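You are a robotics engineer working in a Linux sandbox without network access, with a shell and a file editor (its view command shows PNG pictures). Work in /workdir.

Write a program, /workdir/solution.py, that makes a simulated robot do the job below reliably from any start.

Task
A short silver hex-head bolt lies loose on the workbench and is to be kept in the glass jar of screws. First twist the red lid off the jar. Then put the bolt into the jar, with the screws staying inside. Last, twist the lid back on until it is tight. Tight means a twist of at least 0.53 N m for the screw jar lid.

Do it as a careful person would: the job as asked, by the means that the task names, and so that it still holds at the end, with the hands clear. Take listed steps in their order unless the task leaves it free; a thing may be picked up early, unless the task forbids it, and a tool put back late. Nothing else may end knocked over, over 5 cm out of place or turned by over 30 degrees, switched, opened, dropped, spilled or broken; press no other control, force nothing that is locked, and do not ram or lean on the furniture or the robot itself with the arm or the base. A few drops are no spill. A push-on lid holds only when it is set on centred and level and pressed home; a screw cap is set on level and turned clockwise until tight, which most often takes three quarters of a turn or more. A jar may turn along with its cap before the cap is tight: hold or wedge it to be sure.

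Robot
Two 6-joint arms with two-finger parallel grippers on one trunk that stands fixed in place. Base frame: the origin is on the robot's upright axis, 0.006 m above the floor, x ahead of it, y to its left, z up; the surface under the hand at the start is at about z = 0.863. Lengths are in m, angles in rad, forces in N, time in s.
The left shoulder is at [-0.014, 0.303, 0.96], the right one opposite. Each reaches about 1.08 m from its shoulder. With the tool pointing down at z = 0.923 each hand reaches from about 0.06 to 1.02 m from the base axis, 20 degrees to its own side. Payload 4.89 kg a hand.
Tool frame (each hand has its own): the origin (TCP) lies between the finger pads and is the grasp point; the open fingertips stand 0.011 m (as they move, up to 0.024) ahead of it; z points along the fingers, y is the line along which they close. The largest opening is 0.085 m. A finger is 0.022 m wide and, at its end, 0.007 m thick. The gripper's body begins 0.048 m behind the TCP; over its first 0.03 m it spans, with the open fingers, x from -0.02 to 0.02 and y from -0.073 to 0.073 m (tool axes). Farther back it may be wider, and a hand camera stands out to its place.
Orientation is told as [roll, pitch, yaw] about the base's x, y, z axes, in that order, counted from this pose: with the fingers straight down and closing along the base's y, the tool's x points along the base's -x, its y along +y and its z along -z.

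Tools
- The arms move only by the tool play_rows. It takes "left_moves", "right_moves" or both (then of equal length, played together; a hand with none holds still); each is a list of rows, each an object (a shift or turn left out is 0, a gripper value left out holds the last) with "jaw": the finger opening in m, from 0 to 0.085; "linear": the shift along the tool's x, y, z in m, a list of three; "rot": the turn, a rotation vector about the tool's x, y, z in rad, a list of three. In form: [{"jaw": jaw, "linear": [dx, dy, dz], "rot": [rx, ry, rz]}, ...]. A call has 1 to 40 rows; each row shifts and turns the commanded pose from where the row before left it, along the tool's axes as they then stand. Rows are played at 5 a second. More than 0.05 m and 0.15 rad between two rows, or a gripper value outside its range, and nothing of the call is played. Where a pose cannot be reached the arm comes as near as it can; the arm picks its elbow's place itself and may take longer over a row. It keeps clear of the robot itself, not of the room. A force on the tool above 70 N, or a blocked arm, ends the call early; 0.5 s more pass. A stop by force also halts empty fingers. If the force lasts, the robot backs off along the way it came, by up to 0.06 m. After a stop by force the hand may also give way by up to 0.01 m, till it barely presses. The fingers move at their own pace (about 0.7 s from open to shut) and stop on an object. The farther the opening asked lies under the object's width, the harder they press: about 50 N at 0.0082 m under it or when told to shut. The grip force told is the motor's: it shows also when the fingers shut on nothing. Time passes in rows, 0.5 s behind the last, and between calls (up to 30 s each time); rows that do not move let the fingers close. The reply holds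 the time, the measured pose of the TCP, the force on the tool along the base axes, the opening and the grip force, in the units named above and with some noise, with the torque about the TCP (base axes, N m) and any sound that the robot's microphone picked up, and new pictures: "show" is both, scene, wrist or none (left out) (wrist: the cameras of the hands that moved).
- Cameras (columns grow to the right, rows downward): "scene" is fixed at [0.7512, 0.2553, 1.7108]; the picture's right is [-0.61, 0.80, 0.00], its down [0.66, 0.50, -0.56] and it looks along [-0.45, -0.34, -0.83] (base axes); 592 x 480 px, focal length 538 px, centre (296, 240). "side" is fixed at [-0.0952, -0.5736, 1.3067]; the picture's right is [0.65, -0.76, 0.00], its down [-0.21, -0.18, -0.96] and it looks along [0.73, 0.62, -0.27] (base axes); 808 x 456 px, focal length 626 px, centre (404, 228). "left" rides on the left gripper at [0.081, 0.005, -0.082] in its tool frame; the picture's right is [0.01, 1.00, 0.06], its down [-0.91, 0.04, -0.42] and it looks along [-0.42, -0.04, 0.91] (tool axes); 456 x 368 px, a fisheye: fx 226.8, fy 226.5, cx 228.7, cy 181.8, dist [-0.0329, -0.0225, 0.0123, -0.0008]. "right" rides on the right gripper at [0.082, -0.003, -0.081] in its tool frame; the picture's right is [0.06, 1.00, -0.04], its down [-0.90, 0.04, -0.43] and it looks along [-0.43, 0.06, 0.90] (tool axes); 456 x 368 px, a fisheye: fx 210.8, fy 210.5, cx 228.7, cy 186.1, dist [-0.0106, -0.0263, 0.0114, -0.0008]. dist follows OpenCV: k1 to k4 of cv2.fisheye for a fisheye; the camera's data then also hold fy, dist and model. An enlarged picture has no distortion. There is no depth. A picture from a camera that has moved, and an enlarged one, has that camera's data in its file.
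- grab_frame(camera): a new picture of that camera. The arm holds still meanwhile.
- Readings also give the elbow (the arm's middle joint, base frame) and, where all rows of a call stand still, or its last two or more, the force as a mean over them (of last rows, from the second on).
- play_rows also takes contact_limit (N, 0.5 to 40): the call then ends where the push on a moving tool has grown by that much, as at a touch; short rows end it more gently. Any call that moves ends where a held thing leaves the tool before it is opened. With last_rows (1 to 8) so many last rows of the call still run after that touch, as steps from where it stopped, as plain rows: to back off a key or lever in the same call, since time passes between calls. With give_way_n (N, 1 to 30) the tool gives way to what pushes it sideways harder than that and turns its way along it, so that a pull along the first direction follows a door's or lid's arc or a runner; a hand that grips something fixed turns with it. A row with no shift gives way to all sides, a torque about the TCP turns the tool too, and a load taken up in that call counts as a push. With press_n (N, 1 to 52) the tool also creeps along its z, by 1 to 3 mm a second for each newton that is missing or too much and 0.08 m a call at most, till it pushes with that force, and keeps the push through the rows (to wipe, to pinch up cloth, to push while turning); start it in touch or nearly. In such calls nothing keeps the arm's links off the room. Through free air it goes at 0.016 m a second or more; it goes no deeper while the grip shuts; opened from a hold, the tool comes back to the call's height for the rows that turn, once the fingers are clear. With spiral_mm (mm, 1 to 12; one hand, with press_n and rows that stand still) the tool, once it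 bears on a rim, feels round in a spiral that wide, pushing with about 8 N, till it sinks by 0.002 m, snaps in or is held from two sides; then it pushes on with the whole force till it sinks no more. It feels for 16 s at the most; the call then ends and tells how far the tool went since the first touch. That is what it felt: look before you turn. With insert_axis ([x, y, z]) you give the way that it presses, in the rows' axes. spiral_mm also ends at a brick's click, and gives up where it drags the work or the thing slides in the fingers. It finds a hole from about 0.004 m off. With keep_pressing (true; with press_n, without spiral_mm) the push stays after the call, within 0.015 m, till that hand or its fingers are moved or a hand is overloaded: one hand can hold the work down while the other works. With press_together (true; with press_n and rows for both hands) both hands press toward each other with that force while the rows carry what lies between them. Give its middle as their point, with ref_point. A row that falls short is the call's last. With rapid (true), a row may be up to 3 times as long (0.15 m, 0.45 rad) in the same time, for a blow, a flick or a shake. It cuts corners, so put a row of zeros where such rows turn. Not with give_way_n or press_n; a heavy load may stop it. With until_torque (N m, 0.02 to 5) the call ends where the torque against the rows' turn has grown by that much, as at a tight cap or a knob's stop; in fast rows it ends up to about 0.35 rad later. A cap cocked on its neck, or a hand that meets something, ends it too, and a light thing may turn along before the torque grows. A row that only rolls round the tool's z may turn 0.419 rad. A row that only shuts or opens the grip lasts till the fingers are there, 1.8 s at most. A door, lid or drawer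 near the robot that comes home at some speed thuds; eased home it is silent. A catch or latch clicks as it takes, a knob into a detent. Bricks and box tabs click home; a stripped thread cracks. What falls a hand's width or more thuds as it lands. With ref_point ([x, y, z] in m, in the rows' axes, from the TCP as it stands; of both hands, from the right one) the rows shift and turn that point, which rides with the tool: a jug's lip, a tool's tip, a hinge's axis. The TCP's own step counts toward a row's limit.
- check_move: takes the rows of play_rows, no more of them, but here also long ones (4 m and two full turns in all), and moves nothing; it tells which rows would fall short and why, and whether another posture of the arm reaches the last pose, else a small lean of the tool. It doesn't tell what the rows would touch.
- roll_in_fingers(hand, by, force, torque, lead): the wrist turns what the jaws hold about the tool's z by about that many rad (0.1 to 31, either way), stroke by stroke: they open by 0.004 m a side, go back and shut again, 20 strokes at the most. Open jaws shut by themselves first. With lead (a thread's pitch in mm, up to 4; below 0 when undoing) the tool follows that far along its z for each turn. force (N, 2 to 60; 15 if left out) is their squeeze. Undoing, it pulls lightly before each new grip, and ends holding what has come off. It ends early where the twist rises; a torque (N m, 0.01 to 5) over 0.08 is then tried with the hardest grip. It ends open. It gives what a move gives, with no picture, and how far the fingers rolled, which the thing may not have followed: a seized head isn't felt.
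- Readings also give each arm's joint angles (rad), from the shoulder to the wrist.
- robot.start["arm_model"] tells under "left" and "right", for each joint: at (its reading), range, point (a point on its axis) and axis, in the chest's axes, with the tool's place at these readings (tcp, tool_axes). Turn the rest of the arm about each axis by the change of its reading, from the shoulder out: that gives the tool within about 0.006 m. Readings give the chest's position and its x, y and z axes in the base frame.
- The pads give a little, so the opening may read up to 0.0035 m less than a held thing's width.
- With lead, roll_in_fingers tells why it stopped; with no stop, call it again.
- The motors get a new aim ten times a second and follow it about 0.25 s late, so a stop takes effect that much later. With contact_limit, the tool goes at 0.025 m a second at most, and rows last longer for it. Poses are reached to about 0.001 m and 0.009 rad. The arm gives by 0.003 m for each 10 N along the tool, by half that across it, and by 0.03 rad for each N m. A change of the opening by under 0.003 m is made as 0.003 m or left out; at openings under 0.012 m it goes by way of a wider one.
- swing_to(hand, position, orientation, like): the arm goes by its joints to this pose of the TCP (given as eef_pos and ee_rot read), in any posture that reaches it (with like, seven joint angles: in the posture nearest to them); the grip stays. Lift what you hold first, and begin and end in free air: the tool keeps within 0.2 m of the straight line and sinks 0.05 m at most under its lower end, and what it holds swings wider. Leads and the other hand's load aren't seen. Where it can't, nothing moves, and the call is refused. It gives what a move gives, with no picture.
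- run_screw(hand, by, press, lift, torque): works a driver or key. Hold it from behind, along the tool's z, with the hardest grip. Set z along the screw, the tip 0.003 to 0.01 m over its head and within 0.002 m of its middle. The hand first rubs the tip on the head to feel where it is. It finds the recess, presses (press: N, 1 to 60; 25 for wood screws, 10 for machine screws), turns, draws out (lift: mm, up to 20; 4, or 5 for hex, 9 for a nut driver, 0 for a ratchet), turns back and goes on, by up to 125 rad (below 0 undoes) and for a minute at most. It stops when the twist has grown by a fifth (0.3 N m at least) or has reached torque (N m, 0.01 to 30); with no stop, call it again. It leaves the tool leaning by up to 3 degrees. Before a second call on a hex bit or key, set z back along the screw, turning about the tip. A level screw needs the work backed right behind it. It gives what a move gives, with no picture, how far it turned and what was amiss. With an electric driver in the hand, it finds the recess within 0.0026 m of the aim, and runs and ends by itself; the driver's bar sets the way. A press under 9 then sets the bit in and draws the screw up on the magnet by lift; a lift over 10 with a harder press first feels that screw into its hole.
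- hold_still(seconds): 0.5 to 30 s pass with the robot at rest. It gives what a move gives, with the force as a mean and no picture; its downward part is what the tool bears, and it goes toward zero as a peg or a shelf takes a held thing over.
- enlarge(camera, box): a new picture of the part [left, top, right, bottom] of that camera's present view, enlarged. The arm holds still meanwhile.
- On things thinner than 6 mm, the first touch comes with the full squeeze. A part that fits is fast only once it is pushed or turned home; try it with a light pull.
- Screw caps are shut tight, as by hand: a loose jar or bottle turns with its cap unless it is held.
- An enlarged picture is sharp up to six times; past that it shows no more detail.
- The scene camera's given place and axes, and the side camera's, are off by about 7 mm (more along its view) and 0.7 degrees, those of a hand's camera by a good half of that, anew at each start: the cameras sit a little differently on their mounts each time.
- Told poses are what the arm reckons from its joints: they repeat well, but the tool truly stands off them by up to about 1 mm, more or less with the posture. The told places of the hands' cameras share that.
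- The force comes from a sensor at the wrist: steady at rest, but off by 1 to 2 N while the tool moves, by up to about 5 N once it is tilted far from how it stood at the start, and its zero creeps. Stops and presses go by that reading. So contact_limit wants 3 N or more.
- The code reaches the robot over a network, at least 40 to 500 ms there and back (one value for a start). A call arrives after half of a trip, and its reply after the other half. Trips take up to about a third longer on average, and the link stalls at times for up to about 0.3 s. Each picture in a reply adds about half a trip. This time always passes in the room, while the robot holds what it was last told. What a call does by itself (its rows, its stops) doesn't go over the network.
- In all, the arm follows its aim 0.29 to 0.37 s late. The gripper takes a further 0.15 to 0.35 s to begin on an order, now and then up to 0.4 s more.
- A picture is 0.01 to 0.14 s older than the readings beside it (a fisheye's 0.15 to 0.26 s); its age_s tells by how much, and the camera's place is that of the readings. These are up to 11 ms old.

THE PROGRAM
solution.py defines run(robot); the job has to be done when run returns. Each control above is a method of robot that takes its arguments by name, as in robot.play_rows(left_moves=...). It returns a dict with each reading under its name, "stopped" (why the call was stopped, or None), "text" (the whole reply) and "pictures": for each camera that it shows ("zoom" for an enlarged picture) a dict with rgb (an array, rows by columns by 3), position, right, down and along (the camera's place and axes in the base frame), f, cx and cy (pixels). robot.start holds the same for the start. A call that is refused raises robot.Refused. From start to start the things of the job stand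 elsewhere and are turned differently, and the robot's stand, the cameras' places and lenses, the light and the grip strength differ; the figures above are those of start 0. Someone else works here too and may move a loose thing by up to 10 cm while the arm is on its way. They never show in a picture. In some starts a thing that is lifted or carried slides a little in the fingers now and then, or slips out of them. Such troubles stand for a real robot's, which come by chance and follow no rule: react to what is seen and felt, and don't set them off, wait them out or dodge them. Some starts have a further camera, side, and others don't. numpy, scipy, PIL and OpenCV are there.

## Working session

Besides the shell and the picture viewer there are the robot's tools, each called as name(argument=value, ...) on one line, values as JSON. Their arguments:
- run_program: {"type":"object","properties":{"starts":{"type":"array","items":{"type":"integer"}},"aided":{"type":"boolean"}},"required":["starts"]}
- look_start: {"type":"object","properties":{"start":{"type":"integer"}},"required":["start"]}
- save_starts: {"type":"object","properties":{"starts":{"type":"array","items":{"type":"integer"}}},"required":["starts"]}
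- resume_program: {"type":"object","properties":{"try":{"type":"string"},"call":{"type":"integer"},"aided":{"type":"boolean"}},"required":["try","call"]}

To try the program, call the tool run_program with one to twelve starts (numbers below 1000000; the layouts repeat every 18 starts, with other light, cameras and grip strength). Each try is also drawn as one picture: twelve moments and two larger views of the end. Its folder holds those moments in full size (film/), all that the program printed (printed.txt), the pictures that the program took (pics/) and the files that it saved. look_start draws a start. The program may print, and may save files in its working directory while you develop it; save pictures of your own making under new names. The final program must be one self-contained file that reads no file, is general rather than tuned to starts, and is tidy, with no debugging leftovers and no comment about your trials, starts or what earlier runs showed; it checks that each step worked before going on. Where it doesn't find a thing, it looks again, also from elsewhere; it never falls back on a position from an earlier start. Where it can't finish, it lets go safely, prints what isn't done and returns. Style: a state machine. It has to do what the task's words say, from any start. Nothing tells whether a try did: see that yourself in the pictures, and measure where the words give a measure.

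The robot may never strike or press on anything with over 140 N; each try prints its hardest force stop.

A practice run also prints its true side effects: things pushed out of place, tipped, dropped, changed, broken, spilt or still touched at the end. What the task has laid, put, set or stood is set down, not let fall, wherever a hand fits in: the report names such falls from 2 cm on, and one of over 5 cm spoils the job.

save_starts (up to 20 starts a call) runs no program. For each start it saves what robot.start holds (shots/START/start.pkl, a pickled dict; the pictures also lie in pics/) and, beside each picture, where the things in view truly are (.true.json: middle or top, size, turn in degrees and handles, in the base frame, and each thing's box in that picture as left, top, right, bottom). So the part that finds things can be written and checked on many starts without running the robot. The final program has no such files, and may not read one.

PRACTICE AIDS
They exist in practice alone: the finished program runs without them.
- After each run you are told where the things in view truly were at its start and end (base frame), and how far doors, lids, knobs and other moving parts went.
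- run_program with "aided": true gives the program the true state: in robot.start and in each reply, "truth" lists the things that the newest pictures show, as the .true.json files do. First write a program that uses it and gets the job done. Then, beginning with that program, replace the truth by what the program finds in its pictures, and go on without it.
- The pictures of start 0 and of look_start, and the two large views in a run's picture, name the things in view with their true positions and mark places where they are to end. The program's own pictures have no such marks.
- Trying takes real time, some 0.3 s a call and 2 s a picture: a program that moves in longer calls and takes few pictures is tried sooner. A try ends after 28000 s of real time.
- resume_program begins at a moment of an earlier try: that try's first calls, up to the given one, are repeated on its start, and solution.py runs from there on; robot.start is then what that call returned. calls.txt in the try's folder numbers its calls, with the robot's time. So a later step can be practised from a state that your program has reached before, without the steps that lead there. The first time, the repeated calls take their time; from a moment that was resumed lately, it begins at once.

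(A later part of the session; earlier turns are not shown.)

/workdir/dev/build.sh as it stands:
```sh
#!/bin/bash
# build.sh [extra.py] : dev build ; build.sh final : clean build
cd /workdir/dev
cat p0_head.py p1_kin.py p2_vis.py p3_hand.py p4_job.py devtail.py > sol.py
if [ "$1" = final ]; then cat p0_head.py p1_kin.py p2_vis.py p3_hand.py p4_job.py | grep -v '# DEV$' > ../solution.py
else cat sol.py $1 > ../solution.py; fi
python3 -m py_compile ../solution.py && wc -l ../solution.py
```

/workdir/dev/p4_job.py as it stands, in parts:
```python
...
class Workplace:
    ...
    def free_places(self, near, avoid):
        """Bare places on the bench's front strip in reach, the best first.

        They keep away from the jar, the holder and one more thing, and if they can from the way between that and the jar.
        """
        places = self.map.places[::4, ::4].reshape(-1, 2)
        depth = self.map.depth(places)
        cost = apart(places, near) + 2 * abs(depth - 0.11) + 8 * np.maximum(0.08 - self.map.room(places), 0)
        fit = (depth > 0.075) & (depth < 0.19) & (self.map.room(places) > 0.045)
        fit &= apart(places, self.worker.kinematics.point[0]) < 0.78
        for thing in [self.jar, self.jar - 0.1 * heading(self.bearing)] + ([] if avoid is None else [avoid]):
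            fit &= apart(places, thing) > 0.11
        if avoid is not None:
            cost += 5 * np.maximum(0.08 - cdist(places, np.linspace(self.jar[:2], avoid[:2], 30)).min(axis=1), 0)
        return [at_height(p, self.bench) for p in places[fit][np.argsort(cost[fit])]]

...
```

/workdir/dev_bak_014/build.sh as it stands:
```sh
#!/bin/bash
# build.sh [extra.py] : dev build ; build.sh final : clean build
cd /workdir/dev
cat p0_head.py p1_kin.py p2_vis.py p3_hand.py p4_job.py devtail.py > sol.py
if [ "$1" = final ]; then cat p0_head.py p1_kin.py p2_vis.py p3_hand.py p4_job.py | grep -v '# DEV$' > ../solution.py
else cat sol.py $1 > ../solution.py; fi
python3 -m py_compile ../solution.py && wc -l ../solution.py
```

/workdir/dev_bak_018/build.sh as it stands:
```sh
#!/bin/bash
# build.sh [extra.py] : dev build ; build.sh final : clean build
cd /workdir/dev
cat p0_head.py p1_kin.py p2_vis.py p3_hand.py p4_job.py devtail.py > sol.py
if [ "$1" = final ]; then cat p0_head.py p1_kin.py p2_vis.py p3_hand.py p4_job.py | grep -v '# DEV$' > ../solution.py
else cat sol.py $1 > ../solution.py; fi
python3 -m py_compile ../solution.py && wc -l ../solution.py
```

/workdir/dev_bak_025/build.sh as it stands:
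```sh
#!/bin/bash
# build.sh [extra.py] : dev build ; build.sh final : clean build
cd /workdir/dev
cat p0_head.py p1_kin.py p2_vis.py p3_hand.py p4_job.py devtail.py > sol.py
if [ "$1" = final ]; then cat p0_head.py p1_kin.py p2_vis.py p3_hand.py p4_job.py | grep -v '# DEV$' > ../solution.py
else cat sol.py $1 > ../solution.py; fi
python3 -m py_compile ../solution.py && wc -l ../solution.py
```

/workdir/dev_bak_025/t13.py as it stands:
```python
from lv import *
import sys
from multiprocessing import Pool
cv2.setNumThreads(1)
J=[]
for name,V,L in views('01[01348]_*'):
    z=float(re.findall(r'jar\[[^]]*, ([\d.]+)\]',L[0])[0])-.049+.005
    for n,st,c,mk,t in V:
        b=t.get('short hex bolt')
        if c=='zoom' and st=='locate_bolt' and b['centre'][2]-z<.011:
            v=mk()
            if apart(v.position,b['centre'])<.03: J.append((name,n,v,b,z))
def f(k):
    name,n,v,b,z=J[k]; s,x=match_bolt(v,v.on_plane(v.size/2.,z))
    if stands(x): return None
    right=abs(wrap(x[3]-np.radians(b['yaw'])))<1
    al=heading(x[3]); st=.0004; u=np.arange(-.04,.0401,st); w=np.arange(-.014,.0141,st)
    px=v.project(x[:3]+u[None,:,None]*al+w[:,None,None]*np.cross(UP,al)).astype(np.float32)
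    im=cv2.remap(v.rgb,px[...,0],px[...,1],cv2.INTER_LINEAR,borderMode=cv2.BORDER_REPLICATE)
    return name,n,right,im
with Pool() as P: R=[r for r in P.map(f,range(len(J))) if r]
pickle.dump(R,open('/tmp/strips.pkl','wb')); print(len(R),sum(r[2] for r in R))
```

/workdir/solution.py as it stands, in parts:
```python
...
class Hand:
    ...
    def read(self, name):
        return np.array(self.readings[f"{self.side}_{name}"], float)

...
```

```bash
cd /workdir/dev && sed -n 420,830p p4_job.py
```

```text
        self.rest_holder()
        return self.look_into_jar if self.opened else self.survey

    def rest_holder(self):
        p, R = np.array([0.45, self.holder.outward * 0.3, self.bench + 0.33]), tool_axes(0.0)
        if self.holder.flip != 1:
            self.rest_worker()
            self.withdraw_holder()
            self.holder.swing(p, R, 1)
        self.travel(self.holder, *(self.rest_pose(self.holder) if self.opened else (p, R)), jaw=0.085)

    def make_room(self, thing):
        """Take the holder away for a while, so that the worker can get at something beside or under it."""
        if not self.holder_at_jar:
            raise Stuck(f"the {thing} lies where the fingers can't get at it")
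        self.rest_holder()

    def hold_jar(self):
        """Grip the jar from the side; while it is shut, its lid shows on the way whether it is still there."""
        hand, top = self.holder, self.over_jar(LID_TOP)
        self.rest_worker()
        for bearing in self.hold_bearings()[:24:3]:
            try:
                hand.swing(*self.hold_pose(bearing, HOLD_STANDOFF, 0.19), -1)
                break
            except self.robot.Refused:
                continue
        else:
            raise Stuck("the jar can't be gripped from the side")
        note('bearing', bearing, hand.joints)  # DEV
        if not self.opened:
            seen = find_lid(self.pictures([hand]), top[2])
            if seen is not None and apart(seen, top) > 0.025:
                return self.start_over
        self.bearing, self.holder_at_jar = bearing, True
        hand.move(self.hold_pose(bearing, HOLD_STANDOFF, 0.1)[0])
        if not hand.feel(self.hold_pose(bearing, HOLD_STANDOFF)[0], 8.0):
            return self.start_over
        if not self.opened:
            seen = lid_from_the_side(hand.picture(), top)
            note('side', seen, None if seen is None else hand.R.T @ (seen - top))  # DEV
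            if seen is None or np.any(abs(hand.R.T @ (seen - top))[1:] > [0.006, 0.016]):
                return self.start_over
        if not hand.feel(self.hold_pose(bearing)[0], 8.0):
            return self.start_over
        hand.set_jaw(JAR_SHUT)
        if not hand.holds(2 * JAR_RADIUS, 0.006):
            return self.start_over
        if self.opened:
            return self.look_into_jar
        if not self.worker_reaches_jar():
            shift = self.free_slide()
            if shift is None:
                raise Stuck("the jar can't be brought into the reach of both hands")
            self.slide_jar(shift)
        return self.unscrew

    def slide_jar(self, shift):
        hand, before = self.holder, self.holder.p
        note('slide', shift)  # DEV
        arrived = any(hand.move(before + shift, step=0.005, contact_limit=15.0) for _ in range(2))
        moved = (hand.p - before) * [1, 1, 0]
        self.jar, self.slid = self.jar + moved, self.slid + moved
        if not arrived or not hand.holds(2 * JAR_RADIUS, 0.006):
            raise Stuck("the jar couldn't be slid along the bench")

    def unscrew(self):
        """Give the lid most of a turn anticlockwise and try with a light pull whether it is off."""
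        hand, top = self.worker, self.over_jar(LID_TOP)
        top = self.measure(hand, fit_circle, top)[0] if hand.calibrated else self.calibrate(hand, top)
        if top is None:
            return self.unscrew
        self.jar = at_height(top, self.bench)
        self.travel(hand, top + UP * 0.04, self.twisting_axes(-1), jaw=LID_OPEN)
        if self.grip_lid(top):
            lies_loose = self.opened and hand.feel(hand.p + UP * 0.012, 6.0)
            if not lies_loose:
                hand.twist(-0.3, 0.03)
                hand.twist(0.15 - hand.room_to_twist(-1), 0.14)
            if hand.feel(hand.p + UP * 0.025, 6.0) and hand.holds(2 * LID_RADIUS, 0.005):
                hand.carry("lid", lid_balls(hand.p - UP * LID_GRIP))
                self.opened = True
                return self.park_lid
            self.leave_lid()
        return self.unscrew

    def grip_lid(self, top):
        """Feel down round the lid and close on it. If that fails the hand goes up again, empty."""
        hand = self.worker
        if hand.feel(top + UP * LID_GRIP):
            hand.set_jaw(LID_SHUT)
            if hand.holds(2 * LID_RADIUS, 0.005):
                return True
        self.leave_lid()
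        return False

    def leave_lid(self):
        self.worker.set_jaw(LID_OPEN)
        self.worker.rise(0.04)

    def lift(self, thing, balls):
        """Lift what the worker has gripped off the bench, and a little away from the jar."""
        hand = self.worker
        hand.carry(thing, balls)
        hand.move(hand.p + UP * 0.025 + 0.004 * unit((hand.p - self.jar) * [1, 1, 0]), step=0.01)

    def set_down(self, pose, opening):
        """Lower what the worker carries until it bears on the bench, and let go of it."""
        hand, (p, R) = self.worker, pose
        self.travel(hand, p + UP * 0.025, R)
        if not hand.touch_down(self.bench + FINGERTIP - 0.01):
            raise Stuck("the bench wasn't felt under the hand")
        hand.set_jaw(opening)
        hand.rise(0.04)

    def park_lid(self):
        pose = self.parking_pose()
        self.set_down(pose, LID_OPEN)
        self.lid = at_height(pose[0], self.bench + LID_HEIGHT)
        return self.look_into_jar

    def look_into_jar(self):
        """Measure the open mouth, and see whether the bolt has joined the screws and is still with them."""
        hand = self.worker
        ring, view = self.measure(hand, fit_circle, self.over_jar(RING_TOP), lambda q, _: abs(hand.room_to_twist(1, q) - 4.5))
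        if ring is None:
            return self.look_into_jar
        self.jar = at_height(ring, self.bench)
        contents = jar_contents(view, ring)
        if not self.bolt_let_go and not self.bolt_inside:
            self.screws_alone = contents
        elif bolt_was_added(self.screws_alone, contents):
            self.bolt_inside, self.bolt = True, None
        elif self.bolt_inside:
            self.bolt_inside, self.bolt = False, np.array([*self.over_jar(SHANK / 2), 0.0])
        self.bolt_let_go = False
        if hand.load:
            return self.seat_lid if self.bolt is None else self.park_lid
        if self.bolt is not None:
            return self.locate_bolt
        return self.take_lid if self.holder_at_jar else self.hold_jar

    def locate_bolt(self):
        """Measure how the bolt lies and choose the way to take it."""
        hand = self.worker
        wanted = hand.kinematics.inverse(at_height(self.bolt, self.bench + 0.1), tool_axes(np.nan_to_num(self.bolt[3])))
        bolt, _ = self.measure(hand, fit_bolt, self.bolt, None if wanted is None else lambda q, _: 0.3 * abs(q[6] - wanted[6]))
        if bolt is None:
            return self.seek_bolt
        self.bolt = bolt
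        if self.slanted_grip(bolt):
            return self.take_bolt
        if self.bolt_grip(bolt):
            return self.take_bolt if stands(bolt) else self.relay_bolt
        return self.free_bolt

    def free_bolt(self):
        """Take away what keeps the fingers from the bolt: the lid, the jar or the holder."""
        if LID_RADIUS < apart(self.bolt, self.lid) < 0.08:
            return self.take_lid
        shift = self.free_slide() if self.holder_at_jar and apart(self.bolt, self.jar) < 0.07 else None
        if shift is None:
            self.make_room("bolt")
        else:
            self.slide_jar(shift)
        return self.look_into_jar

    def seek_bolt(self):
        """The close look didn't show the bolt: it lies elsewhere, or the holder hides it from above."""
        self.no_bolt_at.append(self.bolt)
        self.bolt = self.search([self.worker], self.spot_bolt)
        if self.bolt is None:
            return self.look_into_jar
        if self.holder_at_jar and apart(self.bolt, np.array(self.no_bolt_at)).min() < 0.02:
            self.make_room("bolt")
            return self.look_into_jar
        return self.locate_bolt

    def pinch_bolt(self, pose, width):
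        """Feel down on both sides of the bolt, close on it and lift. False if that missed."""
        hand, (p, R) = self.worker, pose
        self.travel(hand, p + UP * 0.05, R, jaw=width + PLAY)
        if hand.feel(p + UP * 0.015):
            hand.touch_down(p[2] - (0.001 if stands(self.bolt) else 0.01))
        note('pinch', hand.p - p, width, R[2, 2])  # DEV
        hand.rise(0.0007 + fingertip(width) - fingertip(width + PLAY))
        hand.set_jaw(max(width - 0.01, 0.0))
        if hand.holds(width + 0.003, 0.006):
            self.lift("bolt", bolt_balls(self.bolt))
            return True
        hand.set_jaw(max(width, hand.width) + PLAY)
        hand.rise(0.03)
        return False

    def relay_bolt(self):
        """Lay the bolt where there is room for the slanted grip."""
        grip, width = self.bolt_grip(self.bolt)
        pose, laid = self.laying_pose(grip, width)
        if self.pinch_bolt(grip, width):
            self.set_down(pose, width + PLAY)
            self.bolt = laid
        return self.locate_bolt

    def take_bolt(self):
        grip = self.slanted_grip(self.bolt) or self.bolt_grip(self.bolt)
        return self.insert_bolt if self.pinch_bolt(*grip) else self.locate_bolt

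    def insert_bolt(self):
        """Reach into the mouth with the bolt hanging head down; let go with the head near the wall, so that it can lie flat."""
        hand = self.worker
        hand.rise(0.03)
        sideways = [tool_axes(self.bearing + a) for a in np.linspace(1.3, 2 * math.pi - 1.3, 15)]
        pose = self.best_pose(hand, [(self.over_jar(0.18), R) for R in sideways], SHANK, self.least_turn(hand), 0.0)
        if pose is None:
            raise Stuck("the jar's mouth is out of reach")
        above, R = pose
        self.travel(hand, above, R)
        self.enlarged(hand.picture(), hand.p - UP * 0.035, 0.045)  # DEV
        for aside in (0.006, 0.012, 0.0):
            hand.move(self.over_jar(0.17, -aside * R[:, 0]))
            if hand.feel(self.over_jar(0.127, -aside * R[:, 0]), 3.0) and hand.feel(self.over_jar(0.113, -0.002 * R[:, 0]), 3.0):
                hand.touch_down(self.bench + 0.088)
                hand.feel(hand.p + 0.007 * R[:, 0], 3.0)
                note('release', hand.p[2] - self.bench)  # DEV
                hand.set_jaw(hand.width + 0.005)
                self.bolt_let_go = True
                hand.feel(hand.p + UP * 0.045, 10.0)
                hand.move(at_height(hand.p, above[2]))
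                return self.look_into_jar
            hand.move(at_height(hand.p, above[2]))
        p, R = self.parking_pose()
        self.set_down((p + UP * 0.04, R), SHANK + PLAY)
        self.bolt[:2] = p[:2]
        return self.look_into_jar

    def take_lid(self):
        """Lift the lid off the bench, to close the jar with it or to get it out of the way."""
        hand = self.worker
        top, _ = self.measure(hand, fit_circle, self.lid)
        if top is None:
            return self.seek_lid
        self.lid = top
        lean = 0.0 if self.holder_at_jar or self.lid_pose(top) else 0.2
        pose = self.lid_pose(top, lean)
        if pose is None:
            self.make_room("lid")
            return self.take_lid
        self.travel(hand, pose[0] + UP * 0.04, pose[1], jaw=LID_OPEN)
        if not self.grip_lid(pose[0] - UP * LID_GRIP):
            return self.take_lid
        self.lid, self.lid_as_taken = None, self.lid_in_hand()
        self.lift("lid", lid_balls(top))
        return self.look_into_jar if self.holder_at_jar and self.bolt is None else self.park_lid

    def seek_lid(self):
        """The lid isn't where it was: it may have fallen back on the jar, or lie anywhere on the bench."""
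        hand = self.worker
        top, view = self.measure(hand, fit_circle, self.over_jar(LID_TOP + 0.007))
        if top is not None and find_lid([view], top[2]) is not None:
            return self.unscrew
        self.lid = self.search([hand], lambda views: find_lid(views, self.bench + LID_HEIGHT))
        if self.lid is None:
            raise Stuck("the lid wasn't found again")
        return self.look_into_jar

    def lid_in_hand(self):
        hand = self.worker
        return lid_in_fingers(self.enlarged(hand.picture(), hand.p + hand.R[:, 2] * 0.015, 0.05), *hand.measured())

    def seat_lid(self):
        """Set the lid level on the neck, however it has slid in the fingers; it has to sink to the thread's start."""
        hand, shut, level = self.worker, self.over_jar(LID_TOP), self.twisting_axes(1)
        self.travel(hand, shut + UP * 0.05, level)
        now = self.lid_in_hand()
        slid = np.zeros(4) if now is None or self.lid_as_taken is None else now - self.lid_as_taken
        note('slid', slid)  # DEV
        if np.any(abs(slid) > [0.012, 0.004, 0.015, 0.3]):
            return self.park_lid
        top, R = np.array([slid[0], 0.0, slid[2] + LID_GRIP]), level @ turn([0, -slid[3] * (abs(slid[3]) > 0.03), 0])

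        def height():
            return (hand.p + hand.R @ top - shut)[2]

        hand.move(shut + UP * 0.025 - R @ top, R, step=0.01, settle=1)
        hand.touch_down(hand.p[2] - 0.03)
        note('seat', height())  # DEV
        if height() > 0.006:
            hand.touch_down(hand.p[2] - 0.015)
            note('seat', height())  # DEV
        if height() > 0.006:
            hand.feel_round()
            note('seat', height())  # DEV
        if not -0.003 < height() < 0.007:
            hand.move(at_height(hand.p, shut[2] + 0.05), step=0.01)
            return self.park_lid
        hand.set_jaw(LID_OPEN)
        hand.move(shut + UP * (0.0025 + LID_GRIP), level, settle=2)
        hand.true_up(hand.p, level)
        self.turned = 0.0
        return self.tighten

    def tighten(self):
        """Run the lid down its thread, then add twist in small steps until it is well past tight or the grip gives."""
        hand = self.worker
        idle, room, twists, home = hand.read("ft_torque")[2], hand.room_to_twist(1), [0.0], False
        hand.set_jaw(LID_SHUT)
        if not hand.holds(2 * LID_RADIUS, 0.005):
            self.leave_lid()
            return self.seek_lid
        hand.rise(-0.001)
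        while not home and hand.room_to_twist(1) > 0.15:
            if len(twists) % 4 == 1 and max(twists[-4:]) < 0.1:
                hand.twist(hand.room_to_twist(1) - 0.1, 0.03, until_torque=0.2)
            hand.twist(0.015, 0.015, settle=2)
            twists.append(hand.read("ft_torque")[2] - idle)
            gives = len(twists) > 22 and max(twists[-22:]) < max(twists[:-22]) + 0.02
            home = twists[-1] >= TIGHTEN_TO or (gives and max(twists) > TIGHT)
        self.turned += room - hand.room_to_twist(1)
        note('twist', max(twists), len(twists), self.turned, np.round(twists, 2))  # DEV
        if home or self.turned > 10:
            self.leave_lid()
            # A lid that jams early is cocked; one that never tightens has missed the thread.
            self.tight = home and self.turned > 2.5
            return self.finish if self.tight else self.unscrew
        hand.set_jaw(LID_OPEN)
        hand.move(at_height(hand.p, self.bench + LID_TOP + LID_GRIP), hand.R @ turn([0, 0, -3.0]))
        return self.tighten

    def recover(self):
        """Something fell from the worker's fingers: let it come to rest, then find out where."""
        hand = self.worker
        fallen, hand.load = hand.load, None
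        hand.rise(0.06, settle=5)
        hand.set_jaw(SHANK + PLAY)
        if fallen == "lid":
            return self.seek_lid
        lid = find_lid(self.pictures([hand]), self.bench + LID_HEIGHT)
        self.lid = self.lid if lid is None else lid
        self.bolt, self.bolt_let_go = np.array([*hand.p[:2], *self.bolt[2:]]), True
        return self.look_into_jar

    def let_go_of_jar(self):
        """Open the holder and back off by stages. False if the shut jar came along, and was gripped again and put back."""
        hand, start, top = self.holder, self.holder.p, self.over_jar(LID_TOP)
        hand.ease_open()
        first = lid_from_the_side(hand.picture(), top) if self.tight or not self.opened else None
        for p in np.linspace(start, at_height(self.hold_pose(self.bearing, HOLD_STANDOFF)[0], start[2]), 4)[1:]:
            hand.move(p, step=0.012, settle=2)
            seen = None if first is None else lid_from_the_side(hand.picture(), top)
            note('letgo', None if seen is None else (seen - first) @ hand.R)  # DEV
            if seen is not None and apart(seen, first) > 0.008 + 0.1 * apart(p, start):
                hand.feel(start + seen - first, 8.0)
                hand.set_jaw(JAR_SHUT)
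                hand.feel(start, 15.0)
                return False
        return True

    def withdraw_holder(self):
        hand = self.holder
        if self.holder_at_jar:
            if not any(self.let_go_of_jar() for _ in range(self.MOST_VISITS)):
                hand.ease_open()
                raise Stuck("the jar keeps coming along with the open hand")
            hand.move(at_height(hand.p, self.bench + HOLD_HEIGHT + 0.19))
            self.holder_at_jar = False

    def put_jar_back(self):
        if self.holder_at_jar and self.slid.any():
            self.slide_jar(-self.slid)

    def rest_worker(self):
        self.travel(self.worker, *self.rest_pose(self.worker))

    def finish(self):
        if not self.bolt_inside:
            raise Stuck("the bolt was seen neither in the jar nor on the bench")
        self.rest_worker()
        self.put_jar_back()
        self.withdraw_holder()
        top = find_lid(self.pictures([self.holder]), self.bench + LID_TOP)
        note('lastlook', None if top is None else apart(top, self.jar))  # DEV
        if top is None or apart(top, self.jar) > 0.05:
            raise Stuck("the shut jar isn't seen standing in its place")

    def give_up(self, trouble):
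        """Put down whatever is carried, take the hands away and say what is left undone."""
        def unload():
            if self.worker.load:
                p, R = self.parking_pose()
                self.set_down((p + UP * 0.04, R), LID_OPEN)

        for step in (unload, self.rest_worker, self.put_jar_back, self.withdraw_holder):
            try:
                step()
            except Exception as more:
                self.worker.load = None
                print(f"While letting go: {more}")
        steps = (("twisting the lid off", self.opened), ("putting the bolt in", self.bolt_inside), ("tightening the lid", self.tight))
        print(f"Stopped because {trouble}. Not done: {', '.join(name for name, done in steps if not done) or 'tidying up'}.")


def run(robot):
    Job(robot).run()
```

```bash
cd /workdir/dev && cat t13.py | head -60; for w in 5 1.5 1.0; do sed "s/cost += 5 \* np.maximum(0.08 - cdist/cost += $w * np.maximum(0.08 - cdist/" p4_job.py > /tmp/p4_$w.py; done; ls
```

```text
# planning coverage with a kinematic stand-in for the robot
import pickle,json,glob,sys,time,copy,sol
from sol import *
from multiprocessing import Pool
cv2.setNumThreads(1)
def follow(self,poses,jaw=None,settle=0,**o):
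    self.p,self.R=poses[-1]; q=self.kinematics.inverse(self.p,self.R,self.flip)
    if q is None: raise Stuck('unreachable')
    r=self.readings; r[f'{self.side}_joint angles']=q; r[f'{self.side}_eef_pos']=self.p; r[f'{self.side}_ee_rot']=Rotation.from_matrix(self.R@DOWN).as_euler('xyz')
    if jaw is not None: r[f'{self.side}_gripper_width']=jaw
    return True
def swing(self,p,R,flip): self.flip=flip; self.follow([(p,R)])
def touch(self,lowest): self.follow([(self.p-UP*(.015 if self.load is None else .025),self.R)]); return True
Hand.follow=follow; Hand.swing=swing; Hand.holds=lambda *a:True; Hand.touch_down=touch; Hand.picture=lambda s:None
sol.lid_from_the_side=lambda *a:None; Job.enlarged=lambda *a:None
_tr=Workplace.travel
def tr(self,hand,p,R,jaw=None):
    try: return _tr(self,hand,p,R,jaw)
    except Stuck:
        o=self.obstacles(hand); out=[]
        for h in (0.05,0.14,0.18,0.23,0.28,0.34):
            poses=self.route(hand,p,R,self.bench+h); Q=[hand.kinematics.inverse(*x,hand.flip) for x in poses or []]
            if not poses: out.append('end'); continue
            if any(q is None for q in Q): out.append('mid'); continue
            G=[cdist(b[:,:3],o[:,:3])-b[:,3:]-o[:,3] for b in (hand.balls(q,jaw or hand.width) for q in Q)]; k=int(np.argmin([g.min() for g in G]))
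            out.append(f'{G[k].min():.3f}@{k}/{len(G)}:{tuple(map(int,np.unravel_index(G[k].argmin(),G[k].shape)))}')
        print('NOWAY',np.round(hand.p-self.jar,2),np.round(p-self.jar,2),out); raise
Workplace.travel=tr
class Rb:
    class Refused(Exception): pass
def setup(s):
    r=Rb(); r.start=pickle.load(open(f'/workdir/shots/{s}/start.pkl','rb')); T={}
    for f in glob.glob(f'/workdir/shots/{s}/pics/*.true.json'):
        d=json.load(open(f)); T.update({t['name']:t for t in (d if isinstance(d,list) else d.get('things',d.get('truth',[])))})
    j=Job(r); b=T['short hex bolt']; c=T['screw jar']['centre']; j.bench=c[2]-.049; j.jar=at_height(c,j.bench); j.bolt=np.array([*b['centre'][:2],j.bench+.005,np.radians(b['yaw'])])
    j.map=BenchMap([View(n,r.start['pictures'][n]) for n in('scene','left','right')],BENCH_Z,j.jar,j.bolt)
    j.travel(j.worker,*j.rest_pose(j.worker)); j.bearing=j.hold_bearings()[0]; j.holder.swing(*j.hold_pose(j.bearing),-1); j.holder.set_jaw(.07)
    if not j.worker_reaches_jar(): j.slide_jar(j.free_slide())
    j.travel(j.worker,j.over_jar(.135),j.twisting_axes(1),jaw=.061); j.worker.carry('lid',lid_balls(j.worker.p-UP*LID_GRIP)); j.opened=j.holder_at_jar=True; j.park_lid()
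    j.hands[0].readings.pop('pictures'); j.robot=Rb()
    return j
def bolt_run(j):
    sol.fit_bolt=lambda v,p:j.bolt.copy(); sol.fit_circle=lambda v,p:p.copy(); sol.jar_contents=lambda *a:0; sol.bolt_was_added=lambda *a:True; Job.lid_in_hand=lambda s:None
    st=j.look_into_jar; seq=[]; t=0
    try:
        while (st.__name__!='take_lid' or j.bolt is not None) and len(seq)<24:
            seq.append('TL' if st.__name__=='take_lid' else st.__name__[:3]); t0=time.process_time(); st=st(); t=max(t,time.process_time()-t0)
    except Stuck as e: return False,' '.join(seq)+' '+str(e)+str([x.name for x in traceback.extract_tb(e.__traceback__)][1:])+str(j.worker.load)+str(j.holder_at_jar),t
    return len(seq)<24,' '.join(x for x in seq[1:-1] if x!='loc'),t
def lid_run(j):
    sol.fit_circle=lambda v,p:p.copy(); sol.jar_contents=lambda *a:0; Job.lid_in_hand=lambda s:None; j.bolt=None
    st=j.look_into_jar; seq=[]
    try:
        while st.__name__!='seat_lid' and len(seq)<14: seq.append(st.__name__[:3]); st=st()
        j.travel(j.worker,j.over_jar(.152),j.twisting_axes(1))
    except Stuck as e: return False,' '.join(seq)+' '+str(e),0
    return len(seq)<14,' '.join(seq),0
def one(s):
    j0=setup(s); rng=np.random.default_rng(s); out=[('true',s,(round(float(apart(j0.lid,j0.jar)),2),round(float(cdist([j0.lid[:2]],np.linspace(j0.jar[:2],j0.bolt[:2],50)).min()),2),round(float(j0.map.depth(j0.lid)),2),round(float(j0.map.room(j0.lid)),2)),*bolt_run(copy.deepcopy(j0)))]
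    for kind,n in (('near',N),('bylid',N)):
arm0.py
build.sh
devtail.py
e1.py
e2.py
e3.py
e4.py
e5.py
e6.py
ed.py
edit.py
faults.py
keys.py
kin.py
lv.py
p0_head.py
p1_kin.py
p2_vis.py
p3_hand.py
p4_job.py
plan.py
sol.py
t10.py
t11.py
t12.py
t13.py
t14.py
t15.py
t2.py
t3.py
t4.py
t5.py
t6.py
t7.py
t7b.py
t8.py
t9.py
t_kin.py
vis.py
x1.py
```

```bash
cd /workdir/dev && cp p4_job.py /tmp/p4_orig.py; for w in 1.5 0.8; do sed "s/cost += 5 \* np.maximum(0.08 - cdist/cost += $w * np.maximum(0.08 - cdist/" /tmp/p4_orig.py > p4_job.py; ./build.sh >/dev/null; echo w=$w; timeout 280 python3 t13.py 0 2>&1 | cut -c1-1500 | head -4; done; cp /tmp/p4_orig.py p4_job.py
```

```text
w=1.5
true: [(0, (0.13, 0.02, 0.08, 0.09)), (1, (0.12, 0.04, 0.12, 0.08)), (2, (0.14, 0.14, 0.11, 0.09)), (3, (0.13, 0.13, 0.1, 0.13)), (4, (0.14, 0.14, 0.09, 0.09)), (5, (0.13, 0.13, 0.11, 0.11)), (6, (0.15, 0.12, 0.11, 0.16)), (7, (0.14, 0.11, 0.1, 0.15)), (8, (0.12, 0.12, 0.08, 0.08)), (9, (0.17, 0.02, 0.12, 0.09)), (10, (0.13, 0.13, 0.11, 0.1)), (11, (0.11, 0.04, 0.11, 0.13)), (12, (0.13, 0.01, 0.1, 0.13)), (13, (0.12, 0.01, 0.12, 0.13)), (14, (0.13, 0.13, 0.12, 0.08)), (15, (0.22, 0.12, 0.1, 0.17)), (16, (0.35, 0.11, 0.12, 0.19)), (17, (0.21, 0.04, 0.11, 0.08))]
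true 18 / 18 cpu 0.2 {'rel tak ins': 11, 'tak ins': 7}
w=0.8
true: [(0, (0.13, 0.02, 0.08, 0.09)), (1, (0.12, 0.04, 0.12, 0.08)), (2, (0.14, 0.14, 0.11, 0.09)), (3, (0.13, 0.13, 0.1, 0.13)), (4, (0.12, 0.04, 0.11, 0.09)), (5, (0.13, 0.13, 0.11, 0.11)), (6, (0.15, 0.12, 0.11, 0.16)), (7, (0.14, 0.11, 0.1, 0.15)), (8, (0.12, 0.12, 0.08, 0.08)), (9, (0.17, 0.02, 0.12, 0.09)), (10, (0.13, 0.13, 0.11, 0.1)), (11, (0.11, 0.04, 0.11, 0.13)), (12, (0.13, 0.01, 0.1, 0.13)), (13, (0.12, 0.01, 0.12, 0.13)), (14, (0.13, 0.13, 0.12, 0.08)), (15, (0.22, 0.12, 0.1, 0.17)), (16, (0.35, 0.11, 0.12, 0.19)), (17, (0.21, 0.04, 0.11, 0.08))]
true 18 / 18 cpu 0.2 {'rel tak ins': 11, 'tak ins': 7}
```

```bash
cd /workdir/dev && cp -r /workdir/dev /workdir/dev_bak_032 && ./build.sh final && cd .. && grep -n "note(\|traceback\|DEV\|truth\|open(" solution.py; python3 -m pyflakes solution.py 2>&1 | head; python3 - <<'E'
import re,ast
s=open('/workdir/solution.py').read()
t=ast.parse(s)
names=set()
for n in ast.walk(t):
    if isinstance(n,(ast.FunctionDef,ast.ClassDef)): names.add(n.name)
for n in t.body:
    if isinstance(n,ast.Assign):
        for x in ast.walk(n.targets[0]):
            if isinstance(x,ast.Name): names.add(x.id)
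    if isinstance(n,(ast.Import,ast.ImportFrom)):
        for a in n.names: names.add(a.asname or a.name)
print('unused:',[n for n in names if len(re.findall(r'\b'+n+r'\b',s))<2])
print(max(len(l) for l in s.splitlines()))
E
```

```text
1506 ../solution.py
679:    def ease_open(self):
1450:        hand.ease_open()
1466:                hand.ease_open()
python3.13: No module named pyflakes
unused: []
142
```

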